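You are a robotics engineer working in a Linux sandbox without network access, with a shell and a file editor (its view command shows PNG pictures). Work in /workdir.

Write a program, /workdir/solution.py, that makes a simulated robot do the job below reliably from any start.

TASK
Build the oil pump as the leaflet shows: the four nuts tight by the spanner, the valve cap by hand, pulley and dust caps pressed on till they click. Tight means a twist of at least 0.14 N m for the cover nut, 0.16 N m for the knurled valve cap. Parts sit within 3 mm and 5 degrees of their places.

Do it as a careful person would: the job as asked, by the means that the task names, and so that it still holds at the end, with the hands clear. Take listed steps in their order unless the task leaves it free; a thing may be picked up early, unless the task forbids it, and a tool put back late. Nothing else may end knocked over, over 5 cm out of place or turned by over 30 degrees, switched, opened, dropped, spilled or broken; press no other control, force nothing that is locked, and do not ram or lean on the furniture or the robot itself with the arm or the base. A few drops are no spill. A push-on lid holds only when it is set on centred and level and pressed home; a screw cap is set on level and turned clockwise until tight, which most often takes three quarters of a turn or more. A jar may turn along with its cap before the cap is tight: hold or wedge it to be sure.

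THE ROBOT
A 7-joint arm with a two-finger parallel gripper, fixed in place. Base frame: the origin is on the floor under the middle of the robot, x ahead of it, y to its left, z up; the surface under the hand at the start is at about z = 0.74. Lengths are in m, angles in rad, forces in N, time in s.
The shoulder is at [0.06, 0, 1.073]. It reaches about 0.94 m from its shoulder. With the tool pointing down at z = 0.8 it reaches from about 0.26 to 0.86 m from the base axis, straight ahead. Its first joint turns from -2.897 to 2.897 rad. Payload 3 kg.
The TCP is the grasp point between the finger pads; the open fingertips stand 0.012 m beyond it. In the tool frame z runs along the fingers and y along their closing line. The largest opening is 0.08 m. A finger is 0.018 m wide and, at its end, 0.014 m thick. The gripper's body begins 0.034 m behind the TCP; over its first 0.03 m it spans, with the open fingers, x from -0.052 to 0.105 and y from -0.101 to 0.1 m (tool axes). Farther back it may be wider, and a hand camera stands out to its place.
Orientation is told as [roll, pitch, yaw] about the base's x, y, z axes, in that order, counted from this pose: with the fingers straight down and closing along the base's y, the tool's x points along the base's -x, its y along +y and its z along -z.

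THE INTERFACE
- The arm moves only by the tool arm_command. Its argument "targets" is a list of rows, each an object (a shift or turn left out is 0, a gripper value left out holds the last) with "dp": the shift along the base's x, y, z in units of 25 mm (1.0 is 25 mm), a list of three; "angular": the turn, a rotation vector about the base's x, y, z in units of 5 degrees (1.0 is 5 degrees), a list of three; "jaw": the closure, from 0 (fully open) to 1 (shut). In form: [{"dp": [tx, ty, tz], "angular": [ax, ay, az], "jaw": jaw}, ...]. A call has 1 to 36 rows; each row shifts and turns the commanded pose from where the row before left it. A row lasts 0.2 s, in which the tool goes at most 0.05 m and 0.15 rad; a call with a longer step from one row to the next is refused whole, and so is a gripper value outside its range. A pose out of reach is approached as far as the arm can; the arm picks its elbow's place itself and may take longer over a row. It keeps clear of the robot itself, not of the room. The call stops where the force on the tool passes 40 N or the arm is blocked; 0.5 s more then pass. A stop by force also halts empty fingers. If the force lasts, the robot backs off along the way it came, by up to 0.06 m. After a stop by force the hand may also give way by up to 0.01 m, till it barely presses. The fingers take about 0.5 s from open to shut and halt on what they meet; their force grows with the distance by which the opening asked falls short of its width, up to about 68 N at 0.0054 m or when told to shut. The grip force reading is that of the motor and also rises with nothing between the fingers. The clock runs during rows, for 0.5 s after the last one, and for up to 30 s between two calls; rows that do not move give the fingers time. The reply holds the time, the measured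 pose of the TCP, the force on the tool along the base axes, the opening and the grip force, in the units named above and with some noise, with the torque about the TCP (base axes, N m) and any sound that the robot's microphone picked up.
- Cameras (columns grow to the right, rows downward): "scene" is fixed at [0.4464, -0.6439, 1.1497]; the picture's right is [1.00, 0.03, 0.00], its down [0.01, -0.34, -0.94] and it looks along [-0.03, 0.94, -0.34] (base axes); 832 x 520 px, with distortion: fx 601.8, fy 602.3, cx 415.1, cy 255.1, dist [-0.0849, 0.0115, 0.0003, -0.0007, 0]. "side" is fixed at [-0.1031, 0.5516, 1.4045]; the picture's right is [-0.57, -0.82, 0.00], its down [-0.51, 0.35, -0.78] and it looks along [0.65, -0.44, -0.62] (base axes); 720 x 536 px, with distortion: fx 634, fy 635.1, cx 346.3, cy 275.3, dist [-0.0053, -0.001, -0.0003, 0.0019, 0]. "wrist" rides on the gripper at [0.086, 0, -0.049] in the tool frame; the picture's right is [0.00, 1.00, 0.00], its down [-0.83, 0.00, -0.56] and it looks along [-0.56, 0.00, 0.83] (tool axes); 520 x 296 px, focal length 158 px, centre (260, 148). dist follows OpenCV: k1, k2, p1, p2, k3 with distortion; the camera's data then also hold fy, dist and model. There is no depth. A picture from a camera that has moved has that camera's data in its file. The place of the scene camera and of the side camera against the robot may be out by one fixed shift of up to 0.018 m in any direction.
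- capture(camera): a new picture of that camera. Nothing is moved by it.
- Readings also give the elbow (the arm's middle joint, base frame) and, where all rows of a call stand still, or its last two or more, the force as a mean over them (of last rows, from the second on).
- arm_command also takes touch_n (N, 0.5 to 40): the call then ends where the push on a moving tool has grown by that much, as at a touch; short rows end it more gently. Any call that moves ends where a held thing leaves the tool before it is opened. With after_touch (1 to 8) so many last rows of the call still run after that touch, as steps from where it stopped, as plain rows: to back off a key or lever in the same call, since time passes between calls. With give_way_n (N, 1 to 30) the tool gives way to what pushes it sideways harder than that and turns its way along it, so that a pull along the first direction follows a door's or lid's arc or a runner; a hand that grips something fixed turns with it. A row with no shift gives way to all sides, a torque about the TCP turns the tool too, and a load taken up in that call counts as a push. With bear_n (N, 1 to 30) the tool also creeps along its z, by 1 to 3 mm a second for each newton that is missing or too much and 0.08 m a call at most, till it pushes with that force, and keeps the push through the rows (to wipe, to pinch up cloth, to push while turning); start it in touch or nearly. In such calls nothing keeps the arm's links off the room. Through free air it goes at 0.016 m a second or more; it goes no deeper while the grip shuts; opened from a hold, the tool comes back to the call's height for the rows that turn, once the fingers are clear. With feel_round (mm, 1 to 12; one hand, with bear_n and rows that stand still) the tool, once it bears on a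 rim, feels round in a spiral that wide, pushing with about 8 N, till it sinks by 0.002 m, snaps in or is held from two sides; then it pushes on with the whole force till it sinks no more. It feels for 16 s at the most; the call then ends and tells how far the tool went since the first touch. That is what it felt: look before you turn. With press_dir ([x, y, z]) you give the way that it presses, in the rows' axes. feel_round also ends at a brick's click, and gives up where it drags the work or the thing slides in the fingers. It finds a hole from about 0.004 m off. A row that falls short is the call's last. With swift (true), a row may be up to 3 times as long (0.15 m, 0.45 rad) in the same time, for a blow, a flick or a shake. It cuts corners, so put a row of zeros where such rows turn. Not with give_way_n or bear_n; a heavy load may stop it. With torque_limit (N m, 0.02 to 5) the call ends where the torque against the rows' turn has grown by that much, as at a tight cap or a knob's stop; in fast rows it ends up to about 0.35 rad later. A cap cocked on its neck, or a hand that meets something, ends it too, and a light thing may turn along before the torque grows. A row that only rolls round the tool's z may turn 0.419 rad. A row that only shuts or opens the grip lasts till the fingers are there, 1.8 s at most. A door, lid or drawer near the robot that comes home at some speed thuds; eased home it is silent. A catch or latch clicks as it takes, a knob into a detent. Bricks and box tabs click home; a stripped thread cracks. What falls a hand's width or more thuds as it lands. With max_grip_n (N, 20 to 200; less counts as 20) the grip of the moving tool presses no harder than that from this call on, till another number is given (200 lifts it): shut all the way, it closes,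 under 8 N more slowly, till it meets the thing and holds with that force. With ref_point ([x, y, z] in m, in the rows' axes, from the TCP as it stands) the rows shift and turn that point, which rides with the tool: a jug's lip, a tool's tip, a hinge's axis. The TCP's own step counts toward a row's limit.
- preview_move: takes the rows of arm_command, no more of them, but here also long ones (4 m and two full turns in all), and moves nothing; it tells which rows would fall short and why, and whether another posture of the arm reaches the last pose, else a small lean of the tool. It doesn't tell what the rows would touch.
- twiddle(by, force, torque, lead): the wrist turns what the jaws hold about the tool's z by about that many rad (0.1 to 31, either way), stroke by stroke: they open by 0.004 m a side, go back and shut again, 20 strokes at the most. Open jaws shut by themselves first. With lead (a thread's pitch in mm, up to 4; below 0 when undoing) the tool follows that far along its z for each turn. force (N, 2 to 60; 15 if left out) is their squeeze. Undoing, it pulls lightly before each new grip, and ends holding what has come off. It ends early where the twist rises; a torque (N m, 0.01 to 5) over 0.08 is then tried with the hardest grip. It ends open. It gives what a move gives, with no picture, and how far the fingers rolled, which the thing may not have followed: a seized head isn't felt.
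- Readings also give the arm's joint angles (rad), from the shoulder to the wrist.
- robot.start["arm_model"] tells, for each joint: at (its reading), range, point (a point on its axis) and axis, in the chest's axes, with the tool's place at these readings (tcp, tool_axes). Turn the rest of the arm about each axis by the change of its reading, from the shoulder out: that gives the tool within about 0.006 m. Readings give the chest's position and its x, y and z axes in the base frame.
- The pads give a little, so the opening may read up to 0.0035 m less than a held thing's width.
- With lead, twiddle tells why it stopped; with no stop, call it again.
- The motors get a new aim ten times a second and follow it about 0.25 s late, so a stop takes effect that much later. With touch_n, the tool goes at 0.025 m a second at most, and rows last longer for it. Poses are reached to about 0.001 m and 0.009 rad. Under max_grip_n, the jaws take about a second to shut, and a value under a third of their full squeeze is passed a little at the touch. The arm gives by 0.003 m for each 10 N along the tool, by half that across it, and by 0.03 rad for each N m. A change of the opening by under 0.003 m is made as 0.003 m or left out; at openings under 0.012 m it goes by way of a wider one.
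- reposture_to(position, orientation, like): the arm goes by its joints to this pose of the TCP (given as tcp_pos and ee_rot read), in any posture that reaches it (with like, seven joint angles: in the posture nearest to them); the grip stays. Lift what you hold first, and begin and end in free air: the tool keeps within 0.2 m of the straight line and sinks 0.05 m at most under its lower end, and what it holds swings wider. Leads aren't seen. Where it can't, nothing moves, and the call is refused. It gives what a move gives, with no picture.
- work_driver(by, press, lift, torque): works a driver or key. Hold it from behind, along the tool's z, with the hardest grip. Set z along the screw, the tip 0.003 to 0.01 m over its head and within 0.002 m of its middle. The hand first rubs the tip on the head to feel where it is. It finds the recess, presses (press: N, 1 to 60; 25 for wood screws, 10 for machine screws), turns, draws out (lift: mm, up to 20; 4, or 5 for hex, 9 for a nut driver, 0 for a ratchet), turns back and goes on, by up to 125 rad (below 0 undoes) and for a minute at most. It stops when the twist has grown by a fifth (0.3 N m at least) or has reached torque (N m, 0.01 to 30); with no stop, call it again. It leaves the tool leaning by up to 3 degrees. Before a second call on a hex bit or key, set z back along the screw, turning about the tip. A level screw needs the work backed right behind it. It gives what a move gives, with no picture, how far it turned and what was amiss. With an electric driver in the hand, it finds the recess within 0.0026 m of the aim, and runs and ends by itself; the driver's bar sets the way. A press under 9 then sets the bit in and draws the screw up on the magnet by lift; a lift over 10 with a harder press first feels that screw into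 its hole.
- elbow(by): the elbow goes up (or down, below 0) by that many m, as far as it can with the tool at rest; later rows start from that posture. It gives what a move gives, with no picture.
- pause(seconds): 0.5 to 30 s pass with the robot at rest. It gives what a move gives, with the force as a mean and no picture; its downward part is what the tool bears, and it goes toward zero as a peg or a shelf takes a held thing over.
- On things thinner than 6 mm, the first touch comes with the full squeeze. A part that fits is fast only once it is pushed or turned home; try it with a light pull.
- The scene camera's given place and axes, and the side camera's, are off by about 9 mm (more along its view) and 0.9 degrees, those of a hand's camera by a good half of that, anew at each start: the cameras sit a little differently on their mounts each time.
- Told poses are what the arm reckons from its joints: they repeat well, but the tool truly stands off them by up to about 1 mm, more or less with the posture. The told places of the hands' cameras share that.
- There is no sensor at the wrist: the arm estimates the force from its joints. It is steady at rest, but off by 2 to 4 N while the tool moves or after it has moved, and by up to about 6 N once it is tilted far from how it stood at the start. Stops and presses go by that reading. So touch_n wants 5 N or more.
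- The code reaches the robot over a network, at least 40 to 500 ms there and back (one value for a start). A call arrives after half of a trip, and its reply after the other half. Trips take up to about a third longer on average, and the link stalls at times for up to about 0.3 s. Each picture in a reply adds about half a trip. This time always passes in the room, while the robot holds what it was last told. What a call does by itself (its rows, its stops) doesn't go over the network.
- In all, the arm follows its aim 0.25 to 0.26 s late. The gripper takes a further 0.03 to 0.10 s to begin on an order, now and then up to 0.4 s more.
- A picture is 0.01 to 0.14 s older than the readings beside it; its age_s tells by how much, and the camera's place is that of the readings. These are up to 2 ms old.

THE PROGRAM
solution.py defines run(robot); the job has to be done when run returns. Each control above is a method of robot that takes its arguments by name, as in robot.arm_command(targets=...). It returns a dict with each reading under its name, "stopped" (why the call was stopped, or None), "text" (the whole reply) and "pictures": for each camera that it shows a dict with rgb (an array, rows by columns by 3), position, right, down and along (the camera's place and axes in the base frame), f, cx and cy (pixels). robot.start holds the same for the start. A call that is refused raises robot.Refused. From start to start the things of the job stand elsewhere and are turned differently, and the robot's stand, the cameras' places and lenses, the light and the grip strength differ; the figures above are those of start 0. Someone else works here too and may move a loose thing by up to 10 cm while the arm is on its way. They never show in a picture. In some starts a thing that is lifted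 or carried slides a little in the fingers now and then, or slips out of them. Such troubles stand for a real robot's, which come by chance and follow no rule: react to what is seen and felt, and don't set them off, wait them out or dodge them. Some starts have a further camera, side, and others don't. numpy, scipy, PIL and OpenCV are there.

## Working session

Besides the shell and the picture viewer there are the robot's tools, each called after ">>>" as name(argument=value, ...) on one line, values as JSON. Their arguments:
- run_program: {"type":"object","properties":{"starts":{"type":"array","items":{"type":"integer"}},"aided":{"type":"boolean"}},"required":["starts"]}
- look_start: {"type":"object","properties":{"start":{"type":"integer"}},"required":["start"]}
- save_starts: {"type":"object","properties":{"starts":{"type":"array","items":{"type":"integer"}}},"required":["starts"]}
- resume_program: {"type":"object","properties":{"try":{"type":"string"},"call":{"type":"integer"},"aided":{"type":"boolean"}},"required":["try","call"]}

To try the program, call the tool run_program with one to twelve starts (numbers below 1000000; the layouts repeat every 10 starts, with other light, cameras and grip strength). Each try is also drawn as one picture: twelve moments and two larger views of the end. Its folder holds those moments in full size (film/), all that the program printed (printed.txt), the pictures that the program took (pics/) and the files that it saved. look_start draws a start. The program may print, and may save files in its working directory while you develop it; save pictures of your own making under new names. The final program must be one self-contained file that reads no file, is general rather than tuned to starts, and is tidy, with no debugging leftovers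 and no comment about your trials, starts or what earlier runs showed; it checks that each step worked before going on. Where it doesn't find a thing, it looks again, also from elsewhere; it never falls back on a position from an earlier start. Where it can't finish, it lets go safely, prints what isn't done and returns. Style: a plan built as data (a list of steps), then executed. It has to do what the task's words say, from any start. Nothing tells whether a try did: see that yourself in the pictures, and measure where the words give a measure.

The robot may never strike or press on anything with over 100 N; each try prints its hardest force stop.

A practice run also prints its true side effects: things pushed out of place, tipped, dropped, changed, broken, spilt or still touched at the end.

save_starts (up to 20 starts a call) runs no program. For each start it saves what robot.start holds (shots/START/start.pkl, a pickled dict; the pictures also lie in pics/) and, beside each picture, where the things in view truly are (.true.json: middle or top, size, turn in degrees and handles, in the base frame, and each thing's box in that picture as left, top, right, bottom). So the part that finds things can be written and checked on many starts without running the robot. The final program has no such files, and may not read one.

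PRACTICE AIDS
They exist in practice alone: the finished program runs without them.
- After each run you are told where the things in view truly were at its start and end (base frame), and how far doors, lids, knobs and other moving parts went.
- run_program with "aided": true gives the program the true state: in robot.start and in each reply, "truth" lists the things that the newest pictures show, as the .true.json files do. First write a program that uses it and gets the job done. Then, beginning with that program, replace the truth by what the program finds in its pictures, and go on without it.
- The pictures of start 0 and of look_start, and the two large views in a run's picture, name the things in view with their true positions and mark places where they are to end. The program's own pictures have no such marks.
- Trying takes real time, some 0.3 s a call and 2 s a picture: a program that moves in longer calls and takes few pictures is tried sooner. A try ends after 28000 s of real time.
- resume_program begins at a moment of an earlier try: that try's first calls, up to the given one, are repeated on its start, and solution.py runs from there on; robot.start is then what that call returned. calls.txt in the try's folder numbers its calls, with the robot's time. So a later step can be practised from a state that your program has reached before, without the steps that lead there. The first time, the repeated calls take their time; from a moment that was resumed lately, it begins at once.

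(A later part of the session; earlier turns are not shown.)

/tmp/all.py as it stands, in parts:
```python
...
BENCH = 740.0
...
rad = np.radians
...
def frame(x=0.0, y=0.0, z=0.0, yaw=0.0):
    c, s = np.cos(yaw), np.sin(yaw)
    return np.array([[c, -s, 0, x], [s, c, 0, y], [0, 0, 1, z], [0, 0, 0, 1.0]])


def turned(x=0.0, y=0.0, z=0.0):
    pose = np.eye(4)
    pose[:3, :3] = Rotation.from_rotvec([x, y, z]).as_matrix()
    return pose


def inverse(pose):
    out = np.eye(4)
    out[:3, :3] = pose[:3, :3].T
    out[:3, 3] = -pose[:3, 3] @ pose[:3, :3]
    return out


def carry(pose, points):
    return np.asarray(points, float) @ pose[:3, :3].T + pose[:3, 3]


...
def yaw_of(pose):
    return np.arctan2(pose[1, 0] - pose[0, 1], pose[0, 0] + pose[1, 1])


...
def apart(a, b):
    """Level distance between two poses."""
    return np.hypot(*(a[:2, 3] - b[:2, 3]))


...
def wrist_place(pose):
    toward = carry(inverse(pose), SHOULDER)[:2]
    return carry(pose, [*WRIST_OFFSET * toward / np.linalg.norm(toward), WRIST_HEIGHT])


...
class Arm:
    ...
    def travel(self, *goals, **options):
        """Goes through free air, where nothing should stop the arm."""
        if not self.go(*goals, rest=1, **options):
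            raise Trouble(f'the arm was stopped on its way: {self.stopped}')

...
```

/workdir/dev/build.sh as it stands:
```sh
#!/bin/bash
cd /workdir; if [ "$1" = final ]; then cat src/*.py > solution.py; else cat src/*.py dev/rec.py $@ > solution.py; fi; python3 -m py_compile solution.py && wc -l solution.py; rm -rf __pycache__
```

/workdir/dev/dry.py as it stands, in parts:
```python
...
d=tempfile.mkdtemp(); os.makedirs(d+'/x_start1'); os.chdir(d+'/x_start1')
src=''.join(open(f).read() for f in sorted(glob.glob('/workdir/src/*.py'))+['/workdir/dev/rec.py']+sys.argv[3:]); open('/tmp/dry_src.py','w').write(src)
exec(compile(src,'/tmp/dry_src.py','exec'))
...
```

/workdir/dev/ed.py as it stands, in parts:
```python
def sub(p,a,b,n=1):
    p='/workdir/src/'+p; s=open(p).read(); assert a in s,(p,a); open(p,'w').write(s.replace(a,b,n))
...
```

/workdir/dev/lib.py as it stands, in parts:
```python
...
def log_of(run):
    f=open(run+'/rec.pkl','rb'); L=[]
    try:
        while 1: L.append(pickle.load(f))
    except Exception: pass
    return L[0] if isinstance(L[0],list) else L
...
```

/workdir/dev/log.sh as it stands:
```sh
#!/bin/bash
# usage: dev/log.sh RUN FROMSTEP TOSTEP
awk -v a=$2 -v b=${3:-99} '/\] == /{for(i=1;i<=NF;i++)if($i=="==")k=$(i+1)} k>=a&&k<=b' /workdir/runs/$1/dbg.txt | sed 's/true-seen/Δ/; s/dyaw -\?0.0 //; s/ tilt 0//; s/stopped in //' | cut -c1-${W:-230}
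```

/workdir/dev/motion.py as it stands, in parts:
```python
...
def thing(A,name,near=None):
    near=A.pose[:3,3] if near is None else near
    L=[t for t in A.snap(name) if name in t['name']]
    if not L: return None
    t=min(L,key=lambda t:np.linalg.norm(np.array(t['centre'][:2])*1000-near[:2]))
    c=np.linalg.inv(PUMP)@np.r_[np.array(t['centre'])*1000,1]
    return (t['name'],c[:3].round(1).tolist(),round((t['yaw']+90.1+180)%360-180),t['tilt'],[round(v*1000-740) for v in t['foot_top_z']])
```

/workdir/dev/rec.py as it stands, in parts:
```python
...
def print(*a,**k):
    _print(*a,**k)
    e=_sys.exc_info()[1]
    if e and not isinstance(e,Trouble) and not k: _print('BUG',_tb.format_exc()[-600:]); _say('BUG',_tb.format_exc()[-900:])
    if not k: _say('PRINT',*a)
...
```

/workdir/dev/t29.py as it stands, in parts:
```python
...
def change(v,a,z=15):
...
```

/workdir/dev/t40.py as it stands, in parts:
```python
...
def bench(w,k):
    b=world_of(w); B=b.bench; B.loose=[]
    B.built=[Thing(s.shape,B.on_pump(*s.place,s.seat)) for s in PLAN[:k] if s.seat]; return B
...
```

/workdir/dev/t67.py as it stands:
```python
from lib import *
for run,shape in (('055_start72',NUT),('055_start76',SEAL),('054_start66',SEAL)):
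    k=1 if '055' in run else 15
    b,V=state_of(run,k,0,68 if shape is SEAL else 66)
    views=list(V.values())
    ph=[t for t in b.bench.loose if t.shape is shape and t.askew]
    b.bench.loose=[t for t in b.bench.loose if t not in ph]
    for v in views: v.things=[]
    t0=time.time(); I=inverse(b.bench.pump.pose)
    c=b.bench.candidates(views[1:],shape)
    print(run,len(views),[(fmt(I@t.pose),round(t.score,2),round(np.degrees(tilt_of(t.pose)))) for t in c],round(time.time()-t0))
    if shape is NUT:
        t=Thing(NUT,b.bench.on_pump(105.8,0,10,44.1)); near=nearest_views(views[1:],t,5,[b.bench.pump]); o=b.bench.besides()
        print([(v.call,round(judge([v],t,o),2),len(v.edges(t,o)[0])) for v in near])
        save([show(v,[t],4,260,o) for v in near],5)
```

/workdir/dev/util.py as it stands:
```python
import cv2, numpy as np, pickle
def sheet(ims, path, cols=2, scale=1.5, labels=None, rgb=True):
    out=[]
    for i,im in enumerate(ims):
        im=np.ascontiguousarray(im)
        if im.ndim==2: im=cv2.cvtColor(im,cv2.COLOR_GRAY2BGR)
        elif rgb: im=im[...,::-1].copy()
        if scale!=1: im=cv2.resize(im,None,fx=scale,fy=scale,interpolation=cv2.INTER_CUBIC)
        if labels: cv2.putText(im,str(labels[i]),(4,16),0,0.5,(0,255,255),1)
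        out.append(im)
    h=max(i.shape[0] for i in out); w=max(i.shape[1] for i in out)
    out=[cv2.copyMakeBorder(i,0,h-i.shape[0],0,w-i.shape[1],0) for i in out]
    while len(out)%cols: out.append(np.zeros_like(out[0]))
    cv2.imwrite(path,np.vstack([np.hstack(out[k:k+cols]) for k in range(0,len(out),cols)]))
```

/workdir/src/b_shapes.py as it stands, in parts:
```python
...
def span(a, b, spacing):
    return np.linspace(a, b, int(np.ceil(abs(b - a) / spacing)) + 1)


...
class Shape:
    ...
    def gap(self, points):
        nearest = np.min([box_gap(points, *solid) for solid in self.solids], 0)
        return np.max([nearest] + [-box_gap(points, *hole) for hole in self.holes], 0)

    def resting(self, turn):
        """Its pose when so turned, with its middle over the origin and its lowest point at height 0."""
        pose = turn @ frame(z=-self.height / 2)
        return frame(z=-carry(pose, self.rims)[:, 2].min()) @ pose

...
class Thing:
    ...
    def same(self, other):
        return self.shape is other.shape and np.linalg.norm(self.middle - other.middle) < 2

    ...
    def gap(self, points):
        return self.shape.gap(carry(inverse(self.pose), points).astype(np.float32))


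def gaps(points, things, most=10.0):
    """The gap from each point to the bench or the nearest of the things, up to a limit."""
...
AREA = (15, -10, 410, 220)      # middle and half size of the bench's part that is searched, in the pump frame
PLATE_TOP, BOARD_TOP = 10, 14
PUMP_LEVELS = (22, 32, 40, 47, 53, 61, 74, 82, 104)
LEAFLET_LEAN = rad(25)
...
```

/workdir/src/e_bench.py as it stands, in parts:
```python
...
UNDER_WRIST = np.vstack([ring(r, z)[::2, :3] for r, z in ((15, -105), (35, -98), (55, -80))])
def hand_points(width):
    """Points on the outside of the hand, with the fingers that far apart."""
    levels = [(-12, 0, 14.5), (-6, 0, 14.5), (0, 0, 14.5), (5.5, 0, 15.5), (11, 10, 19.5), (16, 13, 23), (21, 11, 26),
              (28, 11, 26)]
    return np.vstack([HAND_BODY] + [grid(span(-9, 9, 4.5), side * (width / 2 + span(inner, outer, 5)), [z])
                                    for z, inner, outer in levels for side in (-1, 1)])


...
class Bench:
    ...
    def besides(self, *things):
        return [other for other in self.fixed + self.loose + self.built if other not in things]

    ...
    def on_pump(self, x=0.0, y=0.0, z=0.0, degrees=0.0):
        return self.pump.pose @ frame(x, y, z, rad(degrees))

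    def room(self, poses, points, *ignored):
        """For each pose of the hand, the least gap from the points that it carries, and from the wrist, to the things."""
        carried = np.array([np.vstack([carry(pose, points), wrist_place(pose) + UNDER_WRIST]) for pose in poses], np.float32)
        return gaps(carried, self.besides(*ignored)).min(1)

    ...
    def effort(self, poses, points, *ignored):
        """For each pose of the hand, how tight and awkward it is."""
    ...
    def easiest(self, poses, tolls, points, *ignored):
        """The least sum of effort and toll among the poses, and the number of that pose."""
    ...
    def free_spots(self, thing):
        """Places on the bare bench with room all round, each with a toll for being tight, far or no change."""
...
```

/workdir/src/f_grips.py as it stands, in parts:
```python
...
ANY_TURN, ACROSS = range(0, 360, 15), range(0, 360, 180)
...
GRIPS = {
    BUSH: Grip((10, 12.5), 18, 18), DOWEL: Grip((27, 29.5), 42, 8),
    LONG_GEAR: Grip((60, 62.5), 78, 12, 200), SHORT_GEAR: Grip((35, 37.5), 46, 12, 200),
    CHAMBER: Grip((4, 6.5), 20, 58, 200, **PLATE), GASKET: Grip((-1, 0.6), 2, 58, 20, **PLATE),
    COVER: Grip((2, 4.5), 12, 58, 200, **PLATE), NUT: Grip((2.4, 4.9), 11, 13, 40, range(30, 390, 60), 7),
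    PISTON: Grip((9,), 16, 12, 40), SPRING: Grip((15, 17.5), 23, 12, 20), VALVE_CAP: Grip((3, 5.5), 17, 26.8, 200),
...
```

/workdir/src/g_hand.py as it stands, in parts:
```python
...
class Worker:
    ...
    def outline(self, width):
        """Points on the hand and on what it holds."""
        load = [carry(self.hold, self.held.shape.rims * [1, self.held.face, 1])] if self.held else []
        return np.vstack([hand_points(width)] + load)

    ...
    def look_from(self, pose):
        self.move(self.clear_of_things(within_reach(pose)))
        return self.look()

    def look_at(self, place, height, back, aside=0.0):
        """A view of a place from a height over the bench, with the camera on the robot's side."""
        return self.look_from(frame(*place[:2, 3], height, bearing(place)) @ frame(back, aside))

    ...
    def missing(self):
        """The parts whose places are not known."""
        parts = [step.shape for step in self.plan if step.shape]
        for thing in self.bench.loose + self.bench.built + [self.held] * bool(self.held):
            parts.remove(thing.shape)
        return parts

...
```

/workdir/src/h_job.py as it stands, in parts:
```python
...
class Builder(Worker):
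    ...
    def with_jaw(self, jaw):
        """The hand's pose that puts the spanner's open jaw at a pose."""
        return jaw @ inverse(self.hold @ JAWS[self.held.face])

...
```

```bash
cd /workdir && awk 'length>120{print FILENAME":"FNR": "$0}' src/*.py
```

```text
src/b_shapes.py:144:         return [(colour, carry(self.pose, (self.shape.flank if lying else points)[:, :3])) for colour, points in self.shape.paint]
src/c_eye.py:66:         self.lens = np.array([[picture['f'], 0, picture['cx'] - 0.5], [0, picture['f'], picture['cy'] - 0.5], [0, 0, 1]])
src/c_eye.py:91:         """How much weight each point of a thing has in this view. The spanner's far end counts as much as its near one."""
src/c_eye.py:97:         here, there = (view.lens @ (inverse(view.camera) @ frame(z=BENCH + 15))[:3, [0, 1, 3]] for view in (self, earlier))
src/c_eye.py:110:                 self.change[cv2.dilate(cv2.fillConvexPoly(np.zeros_like(self.clear), hull, 1), None, iterations=2) > 0] = 0.6
src/e_bench.py:60:         """For each pose of the hand, the least gap from the points that it carries, and from the wrist, to the things."""
src/e_bench.py:61:         carried = np.array([np.vstack([carry(pose, points), wrist_place(pose) + UNDER_WRIST]) for pose in poses], np.float32)
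src/e_bench.py:96:         gap = np.min([other.gap(spots + [0, 0, max(other.pose[2, 3] - BENCH, 0) + 1]) for other in self.besides(thing)], 0)
src/e_bench.py:140:         patches = [(self.on_pump(x + a * half_x / 4, y + b * half_y / 2), half_x / 4, half_y / 2, (0, PLATE_TOP, BOARD_TOP))
src/e_bench.py:159:             if thing.score > 0.1 and sum(other.shape is thing.shape for other in found) < 3 * wanted.count(thing.shape) + 5:
src/e_bench.py:181:             if ranks[thing] and thing.score > 0.15 and all(apart(thing.pose, other.pose) > shape.radius for other in found):
src/e_bench.py:223:         yield thing.pose @ middle @ frame(slide, yaw=yaw) @ turned(x=roll) @ inverse(middle), (3, 3, 3, 0.15, 0.15, 0.15), 1.0
src/f_grips.py:22:         return [(1.25 * k + abs(shift) / 12, frame(shift, 0, low + 12 * np.cos(tilt) + 9 * abs(np.sin(tilt))) @ turned(y=tilt))
src/f_grips.py:23:                 for tilt in rad([0, 12, -12, 22, -22, 30, -30]) for k, low in enumerate(self.lows) for shift in self.shifts]
src/f_grips.py:81:     total, best = bench.easiest([pose @ grasp for _, pose, grasp in options], [toll for toll, _, _ in options], points, thing)
src/f_grips.py:99:     for spot, turn, tilt, (x, depth) in product(carry(thing.pose, spots), turns, span(rad(-55), rad(55) - topple, rad(10)), pads):
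src/f_grips.py:110:     choices = [(*bench.easiest(*zip(*group), hand_points(opening), thing), opening) for opening, group in options.items()]
src/f_grips.py:130:                 if bench.effort([frame(*part * shift) @ hands[k] for part in span(0, 1, 0.2)], points, thing).max() < np.inf:
src/g_hand.py:52:         arm.travel(*path[:1] * 2 * up, *path[1:-1], *path[-1:] * 2 * down, goal, width=width, step=25 if self.held else 45)
src/g_hand.py:75:                 view = self.look_from(frame(*seen.pose[:2, 3], BENCH + 135, yaw_of(seen.pose)) @ frame(0, 20, 0, np.pi / 2))
src/g_hand.py:165:         views = [self.look_at(place, height, back - 1.5 * max(thing.shape.radius - 60, 0), aside) for back, aside in spots]
src/g_hand.py:277:         tolls, goals = zip(*[(toll, spot @ frame(yaw=rad(a)) @ stood) for toll, spot in self.bench.free_spots(thing) for a in ANY_TURN])
src/g_hand.py:281:         total, best = self.bench.easiest([frame(z=2) @ goal @ grasp for goal in goals], tolls, self.outline(self.opening))
src/g_hand.py:305:         lies = self.held.shape.resting(frame(*-self.arm.pose[:3, 3]) @ self.arm.pose @ tip @ frame(*-self.hold[:3, 3]) @ self.hold)
src/h_job.py:25:         return next((thing for thing in self.bench.built if thing.shape is shape and apart(thing.pose, place) < 5), None)
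src/h_job.py:114:         guesses = [Thing(thing.shape, frame(*seat[:2, 3], BENCH + z, yaw_of(thing.pose))) for z in span(step.seat, step.entry, 2)]
src/h_job.py:187:         free = self.bench.room([frame(*axis[:3, 3], yaw) for yaw in yaws], hand_points(GRIPS[thing.shape].opening), thing) > 1.8
src/h_job.py:220:             thing.pose = frame(*thing.pose[:3, 3] - [0, 0, lead * ((start - yaw + 0.1) % (2 * np.pi) - 0.1)], yaw - np.pi / 2)
src/h_job.py:269:             round_ = [self.bench.effort([self.with_jaw(corner @ frame(yaw=-sweep) @ frame(back)) for sweep in sweeps], points, nut)
src/h_job.py:351:         if step.seat and thing.shape is step.shape and (there or thing.shape in self.missing() and apart(thing.pose, seat) < 25):
```

```bash
cd /workdir && for w in 10 16; do python3 dev/dry.py $w $w >/dev/null 2>&1; cut -d' ' -f1-12 /tmp/dry_$w.txt | grep -v cpu > /tmp/pre_$w.txt; done; python3 - <<'E'
import sys; sys.path.insert(0,'/workdir/dev')
from ed import *
sub('b_shapes.py',"        return [(colour, carry(self.pose, (self.shape.flank if lying else points)[:, :3])) for colour, points in self.shape.paint]",
"""        return [(colour, carry(self.pose, (self.shape.flank if lying else points)[:, :3]))
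                for colour, points in self.shape.paint]""")
sub('c_eye.py',"        self.lens = np.array([[picture['f'], 0, picture['cx'] - 0.5], [0, picture['f'], picture['cy'] - 0.5], [0, 0, 1]])",
"""        focal = picture['f']
        self.lens = np.array([[focal, 0, picture['cx'] - 0.5], [0, focal, picture['cy'] - 0.5], [0, 0, 1]])""")
sub('c_eye.py',"How much weight each point of a thing has in this view. The spanner's far end counts as much as its near one.","How much weight each point of a thing has in this view. Both ends of the spanner count the same.")
sub('c_eye.py',"        here, there = (view.lens @ (inverse(view.camera) @ frame(z=BENCH + 15))[:3, [0, 1, 3]] for view in (self, earlier))",
"""        level = frame(z=BENCH + 15)
        here, there = (view.lens @ (inverse(view.camera) @ level)[:3, [0, 1, 3]] for view in (self, earlier))""")
sub('c_eye.py',"                self.change[cv2.dilate(cv2.fillConvexPoly(np.zeros_like(self.clear), hull, 1), None, iterations=2) > 0] = 0.6",
"""                covered = cv2.fillConvexPoly(np.zeros_like(self.clear), hull, 1)
                self.change[cv2.dilate(covered, None, iterations=2) > 0] = 0.6""")
sub('e_bench.py','''        """For each pose of the hand, the least gap from the points that it carries, and from the wrist, to the things."""
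        carried = np.array([np.vstack([carry(pose, points), wrist_place(pose) + UNDER_WRIST]) for pose in poses], np.float32)
        return gaps(carried, self.besides(*ignored)).min(1)''','''        """For each pose of the hand, the least gap from the points that it carries, or the wrist, to the things."""
        carried = [np.vstack([carry(pose, points), wrist_place(pose) + UNDER_WRIST]) for pose in poses]
        return gaps(np.array(carried, np.float32), self.besides(*ignored)).min(1)''')
sub('e_bench.py',"""        gap = np.min([other.gap(spots + [0, 0, max(other.pose[2, 3] - BENCH, 0) + 1]) for other in self.besides(thing)], 0)
        gap -= min(thing.shape.radius, 30)""","""        gap = np.min([other.gap(spots + [0, 0, max(other.pose[2, 3] - BENCH, 0) + 1])
                      for other in self.besides(thing)], 0) - min(thing.shape.radius, 30)""")
sub('e_bench.py',"""        patches = [(self.on_pump(x + a * half_x / 4, y + b * half_y / 2), half_x / 4, half_y / 2, (0, PLATE_TOP, BOARD_TOP))
""","""        patches = [(self.on_pump(x + a * half_x / 4, y + b * half_y / 2), half_x / 4, half_y / 2, BENCH_LEVELS)
""")
sub('b_shapes.py',"""PLATE_TOP, BOARD_TOP = 10, 14
""","""BOARD_TOP = 14
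BENCH_LEVELS = (0, 10, BOARD_TOP)
""")
sub('e_bench.py',"""            if thing.score > 0.1 and sum(other.shape is thing.shape for other in found) < 3 * wanted.count(thing.shape) + 5:
""","""            alike = sum(other.shape is thing.shape for other in found)
            if thing.score > 0.1 and alike < 3 * wanted.count(thing.shape) + 5:
""")
sub('e_bench.py',"""            if ranks[thing] and thing.score > 0.15 and all(apart(thing.pose, other.pose) > shape.radius for other in found):
""","""            elsewhere = all(apart(thing.pose, other.pose) > shape.radius for other in found)
            if ranks[thing] and thing.score > 0.15 and elsewhere:
""")
sub('e_bench.py',"        yield thing.pose @ middle @ frame(slide, yaw=yaw) @ turned(x=roll) @ inverse(middle), (3, 3, 3, 0.15, 0.15, 0.15), 1.0\n",
"""        pose = thing.pose @ middle @ frame(slide, yaw=yaw) @ turned(x=roll) @ inverse(middle)
        yield pose, (3, 3, 3, 0.15, 0.15, 0.15), 1.0


""")
sub('f_grips.py',"""        return [(1.25 * k + abs(shift) / 12, frame(shift, 0, low + 12 * np.cos(tilt) + 9 * abs(np.sin(tilt))) @ turned(y=tilt))
                for tilt in rad([0, 12, -12, 22, -22, 30, -30]) for k, low in enumerate(self.lows) for shift in self.shifts]""",
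"""        return [(1.25 * k + abs(shift) / 12,
                 frame(shift, 0, low + 12 * np.cos(tilt) + 9 * abs(np.sin(tilt))) @ turned(y=tilt))
                for tilt in rad([0, 12, -12, 22, -22, 30, -30]) for k, low in enumerate(self.lows)
                for shift in self.shifts]""")
sub('f_grips.py',"    total, best = bench.easiest([pose @ grasp for _, pose, grasp in options], [toll for toll, _, _ in options], points, thing)",
"""    hands, tolls = [pose @ grasp for _, pose, grasp in options], [toll for toll, _, _ in options]
    total, best = bench.easiest(hands, tolls, points, thing)""")
sub('f_grips.py',"    for spot, turn, tilt, (x, depth) in product(carry(thing.pose, spots), turns, span(rad(-55), rad(55) - topple, rad(10)), pads):",
"""    tilts = span(rad(-55), rad(55) - topple, rad(10))
    for spot, turn, tilt, (x, depth) in product(carry(thing.pose, spots), turns, tilts, pads):""")
sub('f_grips.py',"    choices = [(*bench.easiest(*zip(*group), hand_points(opening), thing), opening) for opening, group in options.items()]",
"""    choices = [(*bench.easiest(*zip(*group), hand_points(opening), thing), opening)
               for opening, group in options.items()]""")
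sub('f_grips.py',"                if bench.effort([frame(*part * shift) @ hands[k] for part in span(0, 1, 0.2)], points, thing).max() < np.inf:",
"""                way = [frame(*part * shift) @ hands[k] for part in span(0, 1, 0.2)]
                if bench.effort(way, points, thing).max() < np.inf:""")
sub('g_hand.py',"        arm.travel(*path[:1] * 2 * up, *path[1:-1], *path[-1:] * 2 * down, goal, width=width, step=25 if self.held else 45)",
"""        path = path[:1] * 2 * up + path[1:-1] + path[-1:] * 2 * down + [goal]
        arm.travel(*path, width=width, step=25 if self.held else 45)""")
sub('g_hand.py',"                view = self.look_from(frame(*seen.pose[:2, 3], BENCH + 135, yaw_of(seen.pose)) @ frame(0, 20, 0, np.pi / 2))",
"""                over = frame(*seen.pose[:2, 3], BENCH + 135, yaw_of(seen.pose))
                view = self.look_from(over @ frame(0, 20, 0, np.pi / 2))""")
sub('g_hand.py',"        views = [self.look_at(place, height, back - 1.5 * max(thing.shape.radius - 60, 0), aside) for back, aside in spots]",
"""        behind = 1.5 * max(thing.shape.radius - 60, 0)
        views = [self.look_at(place, height, back - behind, aside) for back, aside in spots]""")
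sub('g_hand.py',"        tolls, goals = zip(*[(toll, spot @ frame(yaw=rad(a)) @ stood) for toll, spot in self.bench.free_spots(thing) for a in ANY_TURN])",
"""        tolls, goals = zip(*[(toll, spot @ frame(yaw=rad(a)) @ stood)
                             for toll, spot in self.bench.free_spots(thing) for a in ANY_TURN])""")
sub('g_hand.py',"        total, best = self.bench.easiest([frame(z=2) @ goal @ grasp for goal in goals], tolls, self.outline(self.opening))",
"""        hands = [frame(z=2) @ goal @ grasp for goal in goals]
        total, best = self.bench.easiest(hands, tolls, self.outline(self.opening))""")
sub('g_hand.py',"        lies = self.held.shape.resting(frame(*-self.arm.pose[:3, 3]) @ self.arm.pose @ tip @ frame(*-self.hold[:3, 3]) @ self.hold)",
"""        hand, hold = (frame(*-pose[:3, 3]) @ pose for pose in (self.arm.pose, self.hold))
        lies = self.held.shape.resting(hand @ tip @ hold)""")
sub('h_job.py',"        return next((thing for thing in self.bench.built if thing.shape is shape and apart(thing.pose, place) < 5), None)",
"""        there = (thing for thing in self.bench.built if thing.shape is shape and apart(thing.pose, place) < 5)
        return next(there, None)""")
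sub('h_job.py',"        guesses = [Thing(thing.shape, frame(*seat[:2, 3], BENCH + z, yaw_of(thing.pose))) for z in span(step.seat, step.entry, 2)]",
"""        guesses = [Thing(thing.shape, frame(*seat[:2, 3], BENCH + z, yaw_of(thing.pose)))
                   for z in span(step.seat, step.entry, 2)]""")
sub('h_job.py',"        free = self.bench.room([frame(*axis[:3, 3], yaw) for yaw in yaws], hand_points(GRIPS[thing.shape].opening), thing) > 1.8",
"""        hands = [frame(*axis[:3, 3], yaw) for yaw in yaws]
        free = self.bench.room(hands, hand_points(GRIPS[thing.shape].opening), thing) > 1.8""")
sub('h_job.py',"            thing.pose = frame(*thing.pose[:3, 3] - [0, 0, lead * ((start - yaw + 0.1) % (2 * np.pi) - 0.1)], yaw - np.pi / 2)",
"""            sunk = lead * ((start - yaw + 0.1) % (2 * np.pi) - 0.1)
            thing.pose = frame(*thing.pose[:3, 3] - [0, 0, sunk], yaw - np.pi / 2)""")
sub('h_job.py',"""            round_ = [self.bench.effort([self.with_jaw(corner @ frame(yaw=-sweep) @ frame(back)) for sweep in sweeps], points, nut)
                      for back in (-1, -16)]
            free = np.cumprod(np.maximum(*round_) < 4).sum()""","""            jaws = [corner @ frame(yaw=-sweep) for sweep in sweeps]
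            turning, leaving = (self.bench.effort([self.with_jaw(jaw @ frame(back)) for jaw in jaws], points, nut)
                                for back in (-1, -16))
            free = np.cumprod(np.maximum(turning, leaving) < 4).sum()""")
sub('h_job.py',"        if step.seat and thing.shape is step.shape and (there or thing.shape in self.missing() and apart(thing.pose, seat) < 25):",
"""        hidden = thing.shape in self.missing() and apart(thing.pose, seat) < 25
        if step.seat and thing.shape is step.shape and (there or hidden):""")
E
awk 'length>120{print FILENAME":"FNR": "$0}' src/*.py; grep -n PLATE_TOP src/*.py dev/*.py | head -3; for w in 10 16; do python3 dev/dry.py $w $w 2>&1 | tail -1; cut -d' ' -f1-12 /tmp/dry_$w.txt | grep -v cpu | diff - /tmp/pre_$w.txt | head -5; done; python3 dev/t67.py | cut -c1-150; for f in src/*.py; do tail -c 60 $f | tail -3 | cat -A | tail -3 | cut -c1-30 | tr '\n' ' '; echo $f; done
```

```text
world 10 time 3364 calls 2550 cpu 68
422c422
< [2550 t3364] end real 68 MB 158
---
> [2550 t3364] end real 60 MB 153
world 16 time 3475 calls 2633 cpu 86
437c437
< [2633 t3475] end real 86 MB 178
---
> [2633 t3475] end real 74 MB 173
055_start72 33 [('(106.1,0.1,10.0,43.9)', np.float64(0.75), 0), ('(83.0,-0.3,47.5,-177.2)', np.float64(0.62), 28), ('(360.3,-1.9,18.7,3.6)', np.float6
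[(36, np.float64(0.82), 27), (16, np.float64(0.02), 8), (34, np.float64(0.88), 50), (50, np.float64(1.01), 50), (52, np.float64(0.51), 50)]
055_start76 34 [('(117.1,8.5,7.6,-0.1)', np.float64(0.45), 45), ('(81.1,4.6,56.6,-104.1)', np.float64(0.2), 52), ('(320.7,-170.4,8.0,84.4)', np.float6
054_start66 34 [('(116.8,8.6,8.1,-0.6)', np.float64(0.46), 47), ('(15.7,-0.2,29.1,-0.4)', np.float64(0.21), 11), ('(80.2,5.6,115.1,-81.6)', np.float64
    return frame(z=z - pose[2, $ $ src/a_geometry.py
), (50, 0), 6, 10))], 2 * np.p $ $ src/b_shapes.py
[frame(z=height) @ shape.resti $ $ src/c_eye.py
            pass$ $ $ src/d_arm.py
        yield pose, (3, 3, 3,  $ $ src/e_bench.py
     # how far it is turned be $ $ src/f_grips.py
        return thing$ $ $ src/g_hand.py
220), within_reach(at_height(s $ $ src/h_job.py
       print('the pump is buil     builder.stand_clear()$ src/i_plan.py
```

```bash
cd /workdir && dev/build.sh && rm -rf dev/old/src_056 && cp -r src dev/old/src_056
```

```text
2127 solution.py
```

>>> run_program(starts=[80,81,82,83,84,85,86,87,88,89,92,96])

```text
start 80: the simulator could not run this start; take another

start 81: the simulator could not run this start; take another

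start 82: the simulator could not run this start; take another

start 83: the simulator could not run this start; take another

start 84: the simulator could not run this start; take another

start 85: the simulator could not run this start; take another

start 86: the simulator could not run this start; take another

start 87: the simulator could not run this start; take another

start 88: the simulator could not run this start; take another

start 89: the program ran to its end; ended at 2387 s after 1452 calls; force stops 0; side effects: none; picture: runs/056_start89/film.png
truly, at the start (base frame, m): bronze bush middle [0.687, 0.3, 0.749], turned 175.0 degrees; dowel pin middle [0.406, 0.088, 0.765], turned -91.0 degrees; bronze bush middle [0.389, 0.233, 0.749], turned -171.0 degrees; dowel pin middle [0.405, 0.036, 0.765], turned -91.0 degrees; shaft seal middle [0.665, 0.148, 0.745], turned -20.0 degrees; gear chamber middle [0.415, 0.583, 0.764], turned -90.0 degrees; copper gasket middle [0.515, 0.583, 0.767], turned -90.0 degrees; pump cover middle [0.62, 0.583, 0.764], turned -90.0 degrees; long-shaft gear middle [0.414, 0.373, 0.779], turned 52.0 degrees; short-shaft gear middle [0.639, 0.333, 0.763], turned 90.0 degrees; valve piston middle [0.602, 0.258, 0.748], turned -141.0 degrees; valve spring middle [0.629, 0.193, 0.751], turned -175.0 degrees; cover nut middle [0.456, 0.087, 0.759], turned -91.0 degrees; cover nut middle [0.455, 0.035, 0.759], turned -91.0 degrees; cover nut middle [0.51, 0.218, 0.755], turned -34.0 degrees; cover nut middle [0.505, 0.034, 0.759], turned -91.0 degrees
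truly, at the end (base frame, m): bronze bush middle [0.535, 0.309, 0.771], turned -110.0 degrees; dowel pin middle [0.535, 0.336, 0.789], turned -151.0 degrees; bronze bush middle [0.535, 0.279, 0.771], turned -158.0 degrees; dowel pin middle [0.535, 0.252, 0.789], turned -136.0 degrees; shaft seal middle [0.535, 0.309, 0.823], turned -10.0 degrees; gear chamber middle [0.535, 0.294, 0.79], turned -90.0 degrees; copper gasket middle [0.535, 0.295, 0.801], turned -90.0 degrees; pump cover middle [0.535, 0.295, 0.812], turned -90.0 degrees; long-shaft gear middle [0.535, 0.309, 0.806], turned 30.0 degrees; short-shaft gear middle [0.535, 0.279, 0.79], turned 15.0 degrees; valve piston middle [0.535, 0.212, 0.768], turned 114.0 degrees; valve spring middle [0.535, 0.212, 0.787], turned -115.0 degrees; cover nut middle [0.516, 0.336, 0.819], turned -37.0 degrees; cover nut middle [0.516, 0.252, 0.819], turned -136.0 degrees; cover nut middle [0.554, 0.252, 0.819], turned -104.0 degrees; cover nut middle [0.554, 0.336, 0.819], turned -121.0 degrees
set in the short gear: the part has slipped out of the fingers
set on the cover: the part has slipped out of the fingers
the pump is built

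start 92: the program ran to its end; ended at 3137 s after 1792 calls; force stops 0; side effects: none; picture: runs/056_start92/film.png
truly, at the start (base frame, m): bronze bush middle [0.623, 0.42, 0.763], turned -89.0 degrees; dowel pin middle [0.358, 0.016, 0.765], turned -88.0 degrees; bronze bush middle [0.415, 0.245, 0.749], turned 75.0 degrees; dowel pin middle [0.36, -0.036, 0.765], turned -88.0 degrees; shaft seal middle [0.418, 0.089, 0.745], turned 160.0 degrees; gear chamber middle [0.399, 0.505, 0.764], turned -89.0 degrees; copper gasket middle [0.499, 0.506, 0.767], turned -89.0 degrees; pump cover middle [0.604, 0.507, 0.764], turned -89.0 degrees; long-shaft gear middle [0.594, 0.231, 0.779], turned 73.0 degrees; short-shaft gear middle [0.338, 0.225, 0.763], turned 140.0 degrees; valve piston middle [0.705, 0.212, 0.748], turned 122.0 degrees; valve spring middle [0.357, 0.11, 0.751], turned -161.0 degrees; cover nut middle [0.396, 0.161, 0.745], turned 112.0 degrees; cover nut middle [0.41, -0.034, 0.759], turned -88.0 degrees; cover nut middle [0.535, 0.138, 0.755], turned -107.0 degrees; cover nut middle [0.46, -0.032, 0.759], turned -88.0 degrees
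truly, at the end (base frame, m): bronze bush middle [0.535, 0.229, 0.771], turned -75.0 degrees; dowel pin middle [0.535, 0.286, 0.789], turned -133.0 degrees; bronze bush middle [0.535, 0.259, 0.771], turned 76.0 degrees; dowel pin middle [0.535, 0.202, 0.789], turned -133.0 degrees; shaft seal middle [0.535, 0.259, 0.823], turned 177.0 degrees; gear chamber middle [0.535, 0.244, 0.79], turned -90.0 degrees; copper gasket middle [0.535, 0.244, 0.801], turned -90.0 degrees; pump cover middle [0.535, 0.244, 0.812], turned -90.0 degrees; long-shaft gear middle [0.536, 0.259, 0.806], turned 120.0 degrees; short-shaft gear middle [0.535, 0.229, 0.79], turned 135.0 degrees; valve piston middle [0.535, 0.162, 0.768], turned 153.0 degrees; valve spring middle [0.535, 0.163, 0.787], turned -154.0 degrees; cover nut middle [0.554, 0.202, 0.819], turned 88.0 degrees; cover nut middle [0.516, 0.202, 0.819], turned -152.0 degrees; cover nut middle [0.516, 0.286, 0.819], turned -96.0 degrees; cover nut middle [0.554, 0.286, 0.819], turned -122.0 degrees
tighten a nut: the spanner has slid too far in the fingers
tighten a nut: the spanner has slid too far in the fingers
tighten a nut: the spanner has slid too far in the fingers
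set in the piston: the piston is not where it was
the piston has left its place
the pump is built

start 96: the simulator could not run this start; take another
```

```bash
cd /workdir; ls -d runs/056*; for d in runs/056*; do echo $d $(ls $d | wc -l) $(stat -c %y $d/dbg.txt 2>/dev/null | cut -c12-19) $(tail -1 $d/dbg.txt 2>/dev/null | cut -c1-130); done; free -m; df -h /workdir /tmp | cat; ps aux --sort=-%mem | head -8 | cut -c1-150
```

```text
runs/056_start80
runs/056_start81
runs/056_start82
runs/056_start83
runs/056_start84
runs/056_start85
runs/056_start86
runs/056_start87
runs/056_start88
runs/056_start89
runs/056_start92
runs/056_start96
runs/056_start80 5 10:14:19 [0 t0] == 0 look round (0, 0) cpu 0 real 0
runs/056_start81 5 10:14:23 [0 t0] == 0 look round (0, 0) cpu 1 real 0
runs/056_start82 5 10:14:50 [0 t0] == 0 look round (0, 0) cpu 0 real 0
runs/056_start83 5 10:13:49 [0 t0] == 0 look round (0, 0) cpu 0 real 0
runs/056_start84 5 10:13:49 [0 t0] == 0 look round (0, 0) cpu 0 real 0
runs/056_start85 5 10:14:16 [0 t0] == 0 look round (0, 0) cpu 0 real 0
runs/056_start86 5 10:14:52 [0 t0] == 0 look round (0, 0) cpu 1 real 0
runs/056_start87 5 10:13:45 [0 t0] == 0 look round (0, 0) cpu 0 real 0
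runs/056_start88 5 10:14:19 [0 t0] == 0 look round (0, 0) cpu 0 real 0
runs/056_start89 36 11:00:04 [1452 t2387] end real 2709 MB 418
runs/056_start92 36 11:07:32 [1792 t3137] end real 3164 MB 363
runs/056_start96 5 10:13:48 [0 t0] == 0 look round (0, 0) cpu 0 real 0
               total        used        free      shared  buff/cache   available
Mem:            3984         391        3476          13         376        3593
Swap:              0           0           0
Filesystem      Size  Used Avail Use% Mounted on
/dev/vda        252G   15G   67G  18% /
/dev/vda        252G   15G   67G  18% /
USER       PID %CPU %MEM    VSZ   RSS TTY      STAT START   TIME COMMAND
root         1  0.5  0.3  67452 14744 ?        S<Ll Dec24   5:33 /process_api --firecracker-init --addr 0.0.0.0:2024 --max-ws-buffer-size 32768 --bloc
agent    22946  0.0  0.1   7112  4240 ?        R    11:09   0:00 ps aux --sort=-%mem
agent    22948  0.0  0.0   7696  3412 ?        S    11:09   0:00 cut -c1-150
agent    22830  0.0  0.0   6184  3408 ?        S    11:09   0:00 bash /dev/fd/3
agent      446  0.0  0.0   6184  3388 ?        Ss   Dec24   0:00 bash /dev/fd/3
agent    22947  0.0  0.0   7696  3192 ?        S    11:09   0:00 head -8
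```

```bash
cd /workdir && ls -la runs/056_start80 runs/056_start83; cat > dev/t69.py <<'E'
from lib import *
for s in (80,81,82,83,84,85,86,87,88,96):
    L=log_of(f'runs/056_start{s}'); n,k,r=L[-1]
    print(s,len(L),n,r.get('t'),len(glob.glob(f'runs/056_start{s}/pics/*')))
E
python3 dev/t69.py; cat runs/056_start80/printed.txt runs/056_start80/calls.txt 2>/dev/null | tail -5; dmesg 2>/dev/null | tail -5
```

```text
runs/056_start80:
total 7484
drwxr-xr-x   4 agent agent    4096 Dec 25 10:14 .
drwxr-xr-x 158 agent agent    4096 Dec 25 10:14 ..
drwxr-xr-x   2 agent agent    4096 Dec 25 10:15 .link
-rw-r--r--   1 agent agent      43 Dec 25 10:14 dbg.txt
drwxr-xr-x   2 agent agent    4096 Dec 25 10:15 pics
-rw-r--r--   1 agent agent       0 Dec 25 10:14 printed.txt
-rw-r--r--   1 agent agent 7531989 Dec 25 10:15 rec.pkl
-rw-r--r--   1 agent agent  109839 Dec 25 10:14 solution.py

runs/056_start83:
total 7356
drwxr-xr-x   4 agent agent    4096 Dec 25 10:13 .
drwxr-xr-x 158 agent agent    4096 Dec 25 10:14 ..
drwxr-xr-x   2 agent agent    4096 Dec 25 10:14 .link
-rw-r--r--   1 agent agent      43 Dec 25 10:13 dbg.txt
drwxr-xr-x   2 agent agent    4096 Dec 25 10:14 pics
-rw-r--r--   1 agent agent       0 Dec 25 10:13 printed.txt
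-rw-r--r--   1 agent agent 7397404 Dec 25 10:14 rec.pkl
-rw-r--r--   1 agent agent  109839 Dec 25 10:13 solution.py
80 67 capture None 72
81 71 capture None 76
82 67 capture None 72
83 67 capture None 72
84 69 capture None 74
85 69 capture None 74
86 69 capture None 74
87 69 capture None 74
88 69 capture None 74
96 69 capture None 74
```

```bash
cd /workdir && W=170 dev/log.sh 056_start92 0 1; W=170 dev/log.sh 056_start92 15 20 | grep -v "^[-0-9]" | grep -v "nut (\|corner\|SPANNER ON" | head -70; W=170 dev/log.sh 056_start89 10 10
```

```text
[0 t0] == 0 look round (0, 0) cpu 0 real 0
[66 t80] == 1 move parts out of the corners of the pump (0, 0) cpu 76 real 733
[76 t94] visit nut 1 (106.2,0.2,10.0|43.4) 1.27 
[83 t109] took (106.2,0.3,10.0|42.6) 0.75  hand (109.1,0.5,41.1|-175.0) hold (2.8,0.0,-14.7|-142.5) w12.4
[87 t117] put down (138.2,87.5,0.0|30.2) hand (141.3,87.5,30.8|172.3)
[748 t1254] == 15 take the spanner (0, 0) cpu 84 real 1467
[750 t1258] visit spanner 1 (363.6,-33.7,24.0|91.6) 1.03 
[760 t1274] visit spanner 1 (363.6,-33.9,24.0|91.7) 0.94 
[760 t1274] grasp (363.6,-33.9,34.0|91.7) -> (363.6,-33.7,34.0|91.6)
[767 t1284] took (363.3,-33.8,24.0|91.6) 0.96  hand (363.3,-34.2,49.5|91.4) hold (0.0,0.0,-10.0|0.0) w13.2
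[771 t1296] hold seen [-0.0, 0.0, 0.0] [-0.0, 0.0, -0.0] 0.88  w13.2 (0.2,0.1,-10.3|0.1)
[813 t1373] hold seen [0.0, 0.0, 0.0] [-0.0, -0.0, -0.0] 0.92  w13.2 (0.2,0.2,-10.3|-0.1)
[835 t1414] hold seen [-0.0, 0.0, -0.0] [-0.0, -0.0, -0.0] 0.80  w13.2 (0.2,0.2,-10.0|0.2|0.2,0.6)
[860 t1460] hold seen [0.0, 0.0, -0.0] [-0.0, -0.0, -0.0] 0.82  w13.2 (0.2,0.2,-10.2|0.2|0.2,0.5)
[884 t1504] hold seen [0.0, 0.0, -0.0] [-0.0, 0.0, -0.0] 0.81  w13.2 (-10.3,0.5,-14.6|0.4|0.2,6.7)
[884 t1504] dbg fit_spanner TypeError("'NoneType' object is not subscriptable")
[884 t1504] PRINT tighten a nut: the spanner has slid too far in the fingers
[886 t1511] hold seen [-0.0, 0.0, 0.0] [-0.0, 0.0, -0.0] 0.82  w13.2 (-14.1,0.5,-14.0|0.5|0.2,5.3)
[891 t1519] visit spanner 1 (363.9,-20.0,24.0|91.3) 0.94 
[901 t1535] visit spanner 1 (363.8,-20.0,24.0|91.3) 0.96 
[901 t1535] grasp (363.8,-20.0,34.0|91.3) -> (363.6,-33.7,34.0|91.6)
[909 t1547] took (364.0,-20.0,24.0|91.4) 0.96  hand (364.3,-20.5,49.4|91.0) hold (-0.0,0.0,-9.8|0.0) w12.8
[913 t1557] hold seen [0.0, 0.0, 0.0] [0.0, -0.0, -0.0] 0.87  w12.8 (-8.4,0.3,-14.2|0.4|-0.1,7.0)
[936 t1599] hold seen [-0.0, 0.0, 0.0] [0.0, 0.0, -0.0] 0.83  w12.8 (-13.4,0.5,-14.1|0.5|-0.1,7.1)
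[959 t1640] hold seen [0.0, 0.0, -0.0] [0.0, -0.0, 0.0] 0.82  w12.8 (-13.7,0.5,-14.1|0.4|-0.1,6.9)
[983 t1685] hold seen [0.0, 0.0, -0.0] [0.0, 0.0, -0.0] 0.83  w12.8 (-8.3,0.6,-14.3|0.5|-0.1,6.7)
[1008 t1730] hold seen [-0.0, 0.0, 0.0] [0.0, 0.0, 0.0] 0.85  w12.8 (-8.9,0.6,-14.2|0.5|-0.1,6.4)
[1033 t1776] hold seen [0.0, 0.0, 0.0] [-0.0, -0.0, -0.0] 0.87  w12.8 (-12.7,0.6,-13.7|0.4|-0.1,5.3)
[1057 t1820] hold seen [-0.0, 0.0, 0.0] [0.0, 0.0, 0.0] 0.85  w12.8 (-13.3,0.5,-13.8|0.3|-0.1,5.3)
[1083 t1866] hold seen [0.0, -0.0, 0.0] [0.0, -0.0, 0.0] 0.79  w12.8 (-8.7,0.6,-14.3|0.6|-0.1,6.5)
[1106 t1908] hold seen [0.0, 0.0, -0.0] [0.0, 0.0, 0.0] 0.84  w12.8 (-12.7,0.6,-13.8|0.5|-0.1,5.2)
[1129 t1949] hold seen [0.0, -0.0, -0.0] [0.0, 0.0, 0.0] 0.82  w12.8 (-15.3,0.6,-13.6|0.8|-0.1,6.3)
[1154 t1994] hold seen [0.0, 0.0, 0.0] [-0.0, 0.0, 0.0] 0.82  w12.8 (-9.7,0.7,-14.2|0.6|-0.1,5.7)
[1178 t2038] hold seen [0.0, 0.0, -0.0] [-0.0, 0.0, -0.0] 0.79  w12.8 (-8.2,0.6,-15.5|0.5|-0.1,7.6)
[1178 t2038] dbg fit_spanner TypeError("'NoneType' object is not subscriptable")
[1178 t2038] PRINT tighten a nut: the spanner has slid too far in the fingers
[1180 t2044] hold seen [-0.0, 0.0, 0.0] [0.0, 0.0, -0.0] 0.81  w12.8 (-8.3,0.8,-16.1|0.7|-0.1,6.7)
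[1185 t2053] visit spanner 1 (364.5,-30.5,24.0|90.9) 0.65 
[1195 t2069] visit spanner 1 (364.8,-27.3,24.0|91.0) 0.97 
[1195 t2069] grasp (364.8,-27.3,34.0|91.0) -> (363.6,-33.7,34.0|91.6)
[1203 t2081] took (364.4,-26.9,24.0|90.9) 0.98  hand (364.6,-26.8,49.8|90.8) hold (-0.3,0.0,-9.8|0.0) w13.2
[1207 t2091] hold seen [0.0, 0.0, -0.0] [0.0, 0.0, -0.0] 0.82  w13.2 (-10.7,0.3,-14.3|0.2|-0.1,6.2)
[1230 t2132] hold seen [-0.0, 0.0, 0.0] [0.0, -0.0, 0.0] 0.80  w12.8 (-11.0,0.5,-13.8|0.5|-0.1,6.1)
[1254 t2175] hold seen [0.0, -0.0, 0.0] [0.0, -0.0, -0.0] 0.91  w12.8 (-8.5,0.7,-15.8|0.8|-0.1,9.2)
[1254 t2175] dbg fit_spanner TypeError("'NoneType' object is not subscriptable")
[1254 t2175] PRINT tighten a nut: the spanner has slid too far in the fingers
[1256 t2182] hold seen [0.0, 0.0, 0.0] [0.0, -0.0, 0.0] 0.74  w12.8 (-11.1,1.0,-17.6|1.0|-0.1,9.6)
[1261 t2190] visit spanner 1 (363.8,-24.6,24.0|90.7) 0.95 
[1273 t2210] visit spanner 1 (363.6,-24.6,24.0|90.7) 1.01 
[1273 t2210] grasp (363.6,-24.6,34.0|90.7) -> (363.6,-33.7,34.0|91.6)
[1280 t2221] took (363.5,-24.3,24.0|90.7) 0.95  hand (363.5,-24.4,49.7|90.6) hold (-0.4,0.0,-9.7|0.0) w12.8
[1284 t2232] hold seen [0.0, 0.0, -0.0] [-0.0, 0.0, -0.0] 0.87  w12.8 (-0.4,0.2,-9.4|0.1|-0.3,-0.1)
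[1308 t2276] hold seen [-0.0, 0.0, -0.0] [0.0, 0.0, 0.0] 0.87  w12.8 (-0.4,0.2,-9.2|-0.1|-0.2,0.2)
[1326 t2312] hold seen [-0.0, -0.0, 0.0] [0.0, -0.0, -0.0] 0.95  w12.8 (-0.2,0.1,-9.4|0.1)
[1357 t2370] hold seen [0.0, 0.0, 0.0] [-0.0, -0.0, -0.0] 0.76  w12.8 (-0.3,0.1,-9.4|0.0)
[1382 t2418] hold seen [0.0, 0.0, -0.0] [-0.0, -0.0, -0.0] 0.84  w12.8 (-0.3,0.1,-9.2|0.0|0.2,-0.1)
[1405 t2460] hold seen [-0.0, -0.0, -0.0] [-0.0, 0.0, 0.0] 0.99  w12.8 (0.0,-0.0,-9.5|0.0|0.5,-0.5)
[1441 t2525] hold seen [-0.0, 0.0, -0.0] [-0.0, 0.0, 0.0] 0.92  w12.8 (-0.2,0.1,-9.0|0.1|0.5,0.1)
[1468 t2574] hold seen [-0.0, 0.0, 0.0] [0.0, -0.0, -0.0] 0.90  w12.8 (0.1,0.2,-9.3|0.1|0.6,-0.3)
[1473 t2582] visit spanner 1 (363.9,-33.4,24.0|91.6) 0.97 
[354 t530] == 10 set on the cover (0, 0) cpu 101 real 1010
[364 t543] visit cover 1 (-289.1,84.8,14.0|0.1) 0.92 
[364 t543] grasp (-289.1,84.8,30.5|-179.9|-0.0,-22.0) -> (0.0,0.0,78.5|180.0|0.0,-22.0)
[371 t554] took (-289.2,84.7,14.0|0.2) 0.78  hand (-289.2,84.7,47.5|180.0|0.1,-22.1) hold (-6.1,0.0,-16.2|-180.0|-0.0,-22.0) w57.7
[372 t556]    stop: row 7: the held thing left the tool   z79.3 [-1.2, -0.6, 0.8] w0.0
[372 t556] PRINT set on the cover: the part has slipped out of the fingers
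[391 t580] candidates cover [('(-233.4,67.8,22.8|-0.4|-7.6,-6.0)', np.float64(1.04))]
[397 t616] visit cover 3 (-233.5,67.7,22.6|-0.3|-7.1,-5.9) 0.97 
[397 t616] searched (-197.3,57.3,62.0|-0.0) missing [] last ('cover', '(-233.5,67.7,22.6|-0.3|-7.1,-5.9)', np.float64(0.97)) cpu 184
[411 t636] visit cover 3 (-233.4,67.7,22.9|-0.4|-7.3,-6.0) 0.99 
[411 t636] grasp None
[418 t650] took (-233.4,67.8,22.8|-0.4|-7.4,-6.1) 0.90  hand (-232.9,68.8,50.3|178.9|7.2,-3.8) hold (-1.4,0.0,-12.3|-180.0|-0.0,-10.0) w57.8
[420 t655] hold seen [-0.1, 0.2, -0.3] [0.2, -0.5, 0.0] 0.96  w57.8 
[423 t660] put down (-53.2,-151.5,0.0|-74.9) hand (-53.7,-152.0,43.7|105.1|-0.1,-10.3)
[425 t663] visit cover 1 (-53.1,-152.0,0.0|-75.1) 1.05 
[425 t663] grasp (-53.1,-152.0,14.0|104.9) -> (0.0,0.0,76.0|180.0)
[432 t674] took (-53.1,-152.2,0.0|-75.1) 1.04  hand (-53.2,-152.2,30.1|104.8|0.0,0.2) hold (0.2,0.0,-14.3|-180.0) w57.7
[434 t678] hold seen [0.6, 0.2, -0.4] [-0.1, -0.1, 0.1] 0.80  w57.7 
[438 t688] lowered True (0.3,0.3,61.7|-0.0) [-1.7 -0.5 -2.3]
[444 t695] seated True (0.0,0.0,62.0|0.4) 1.02 
```

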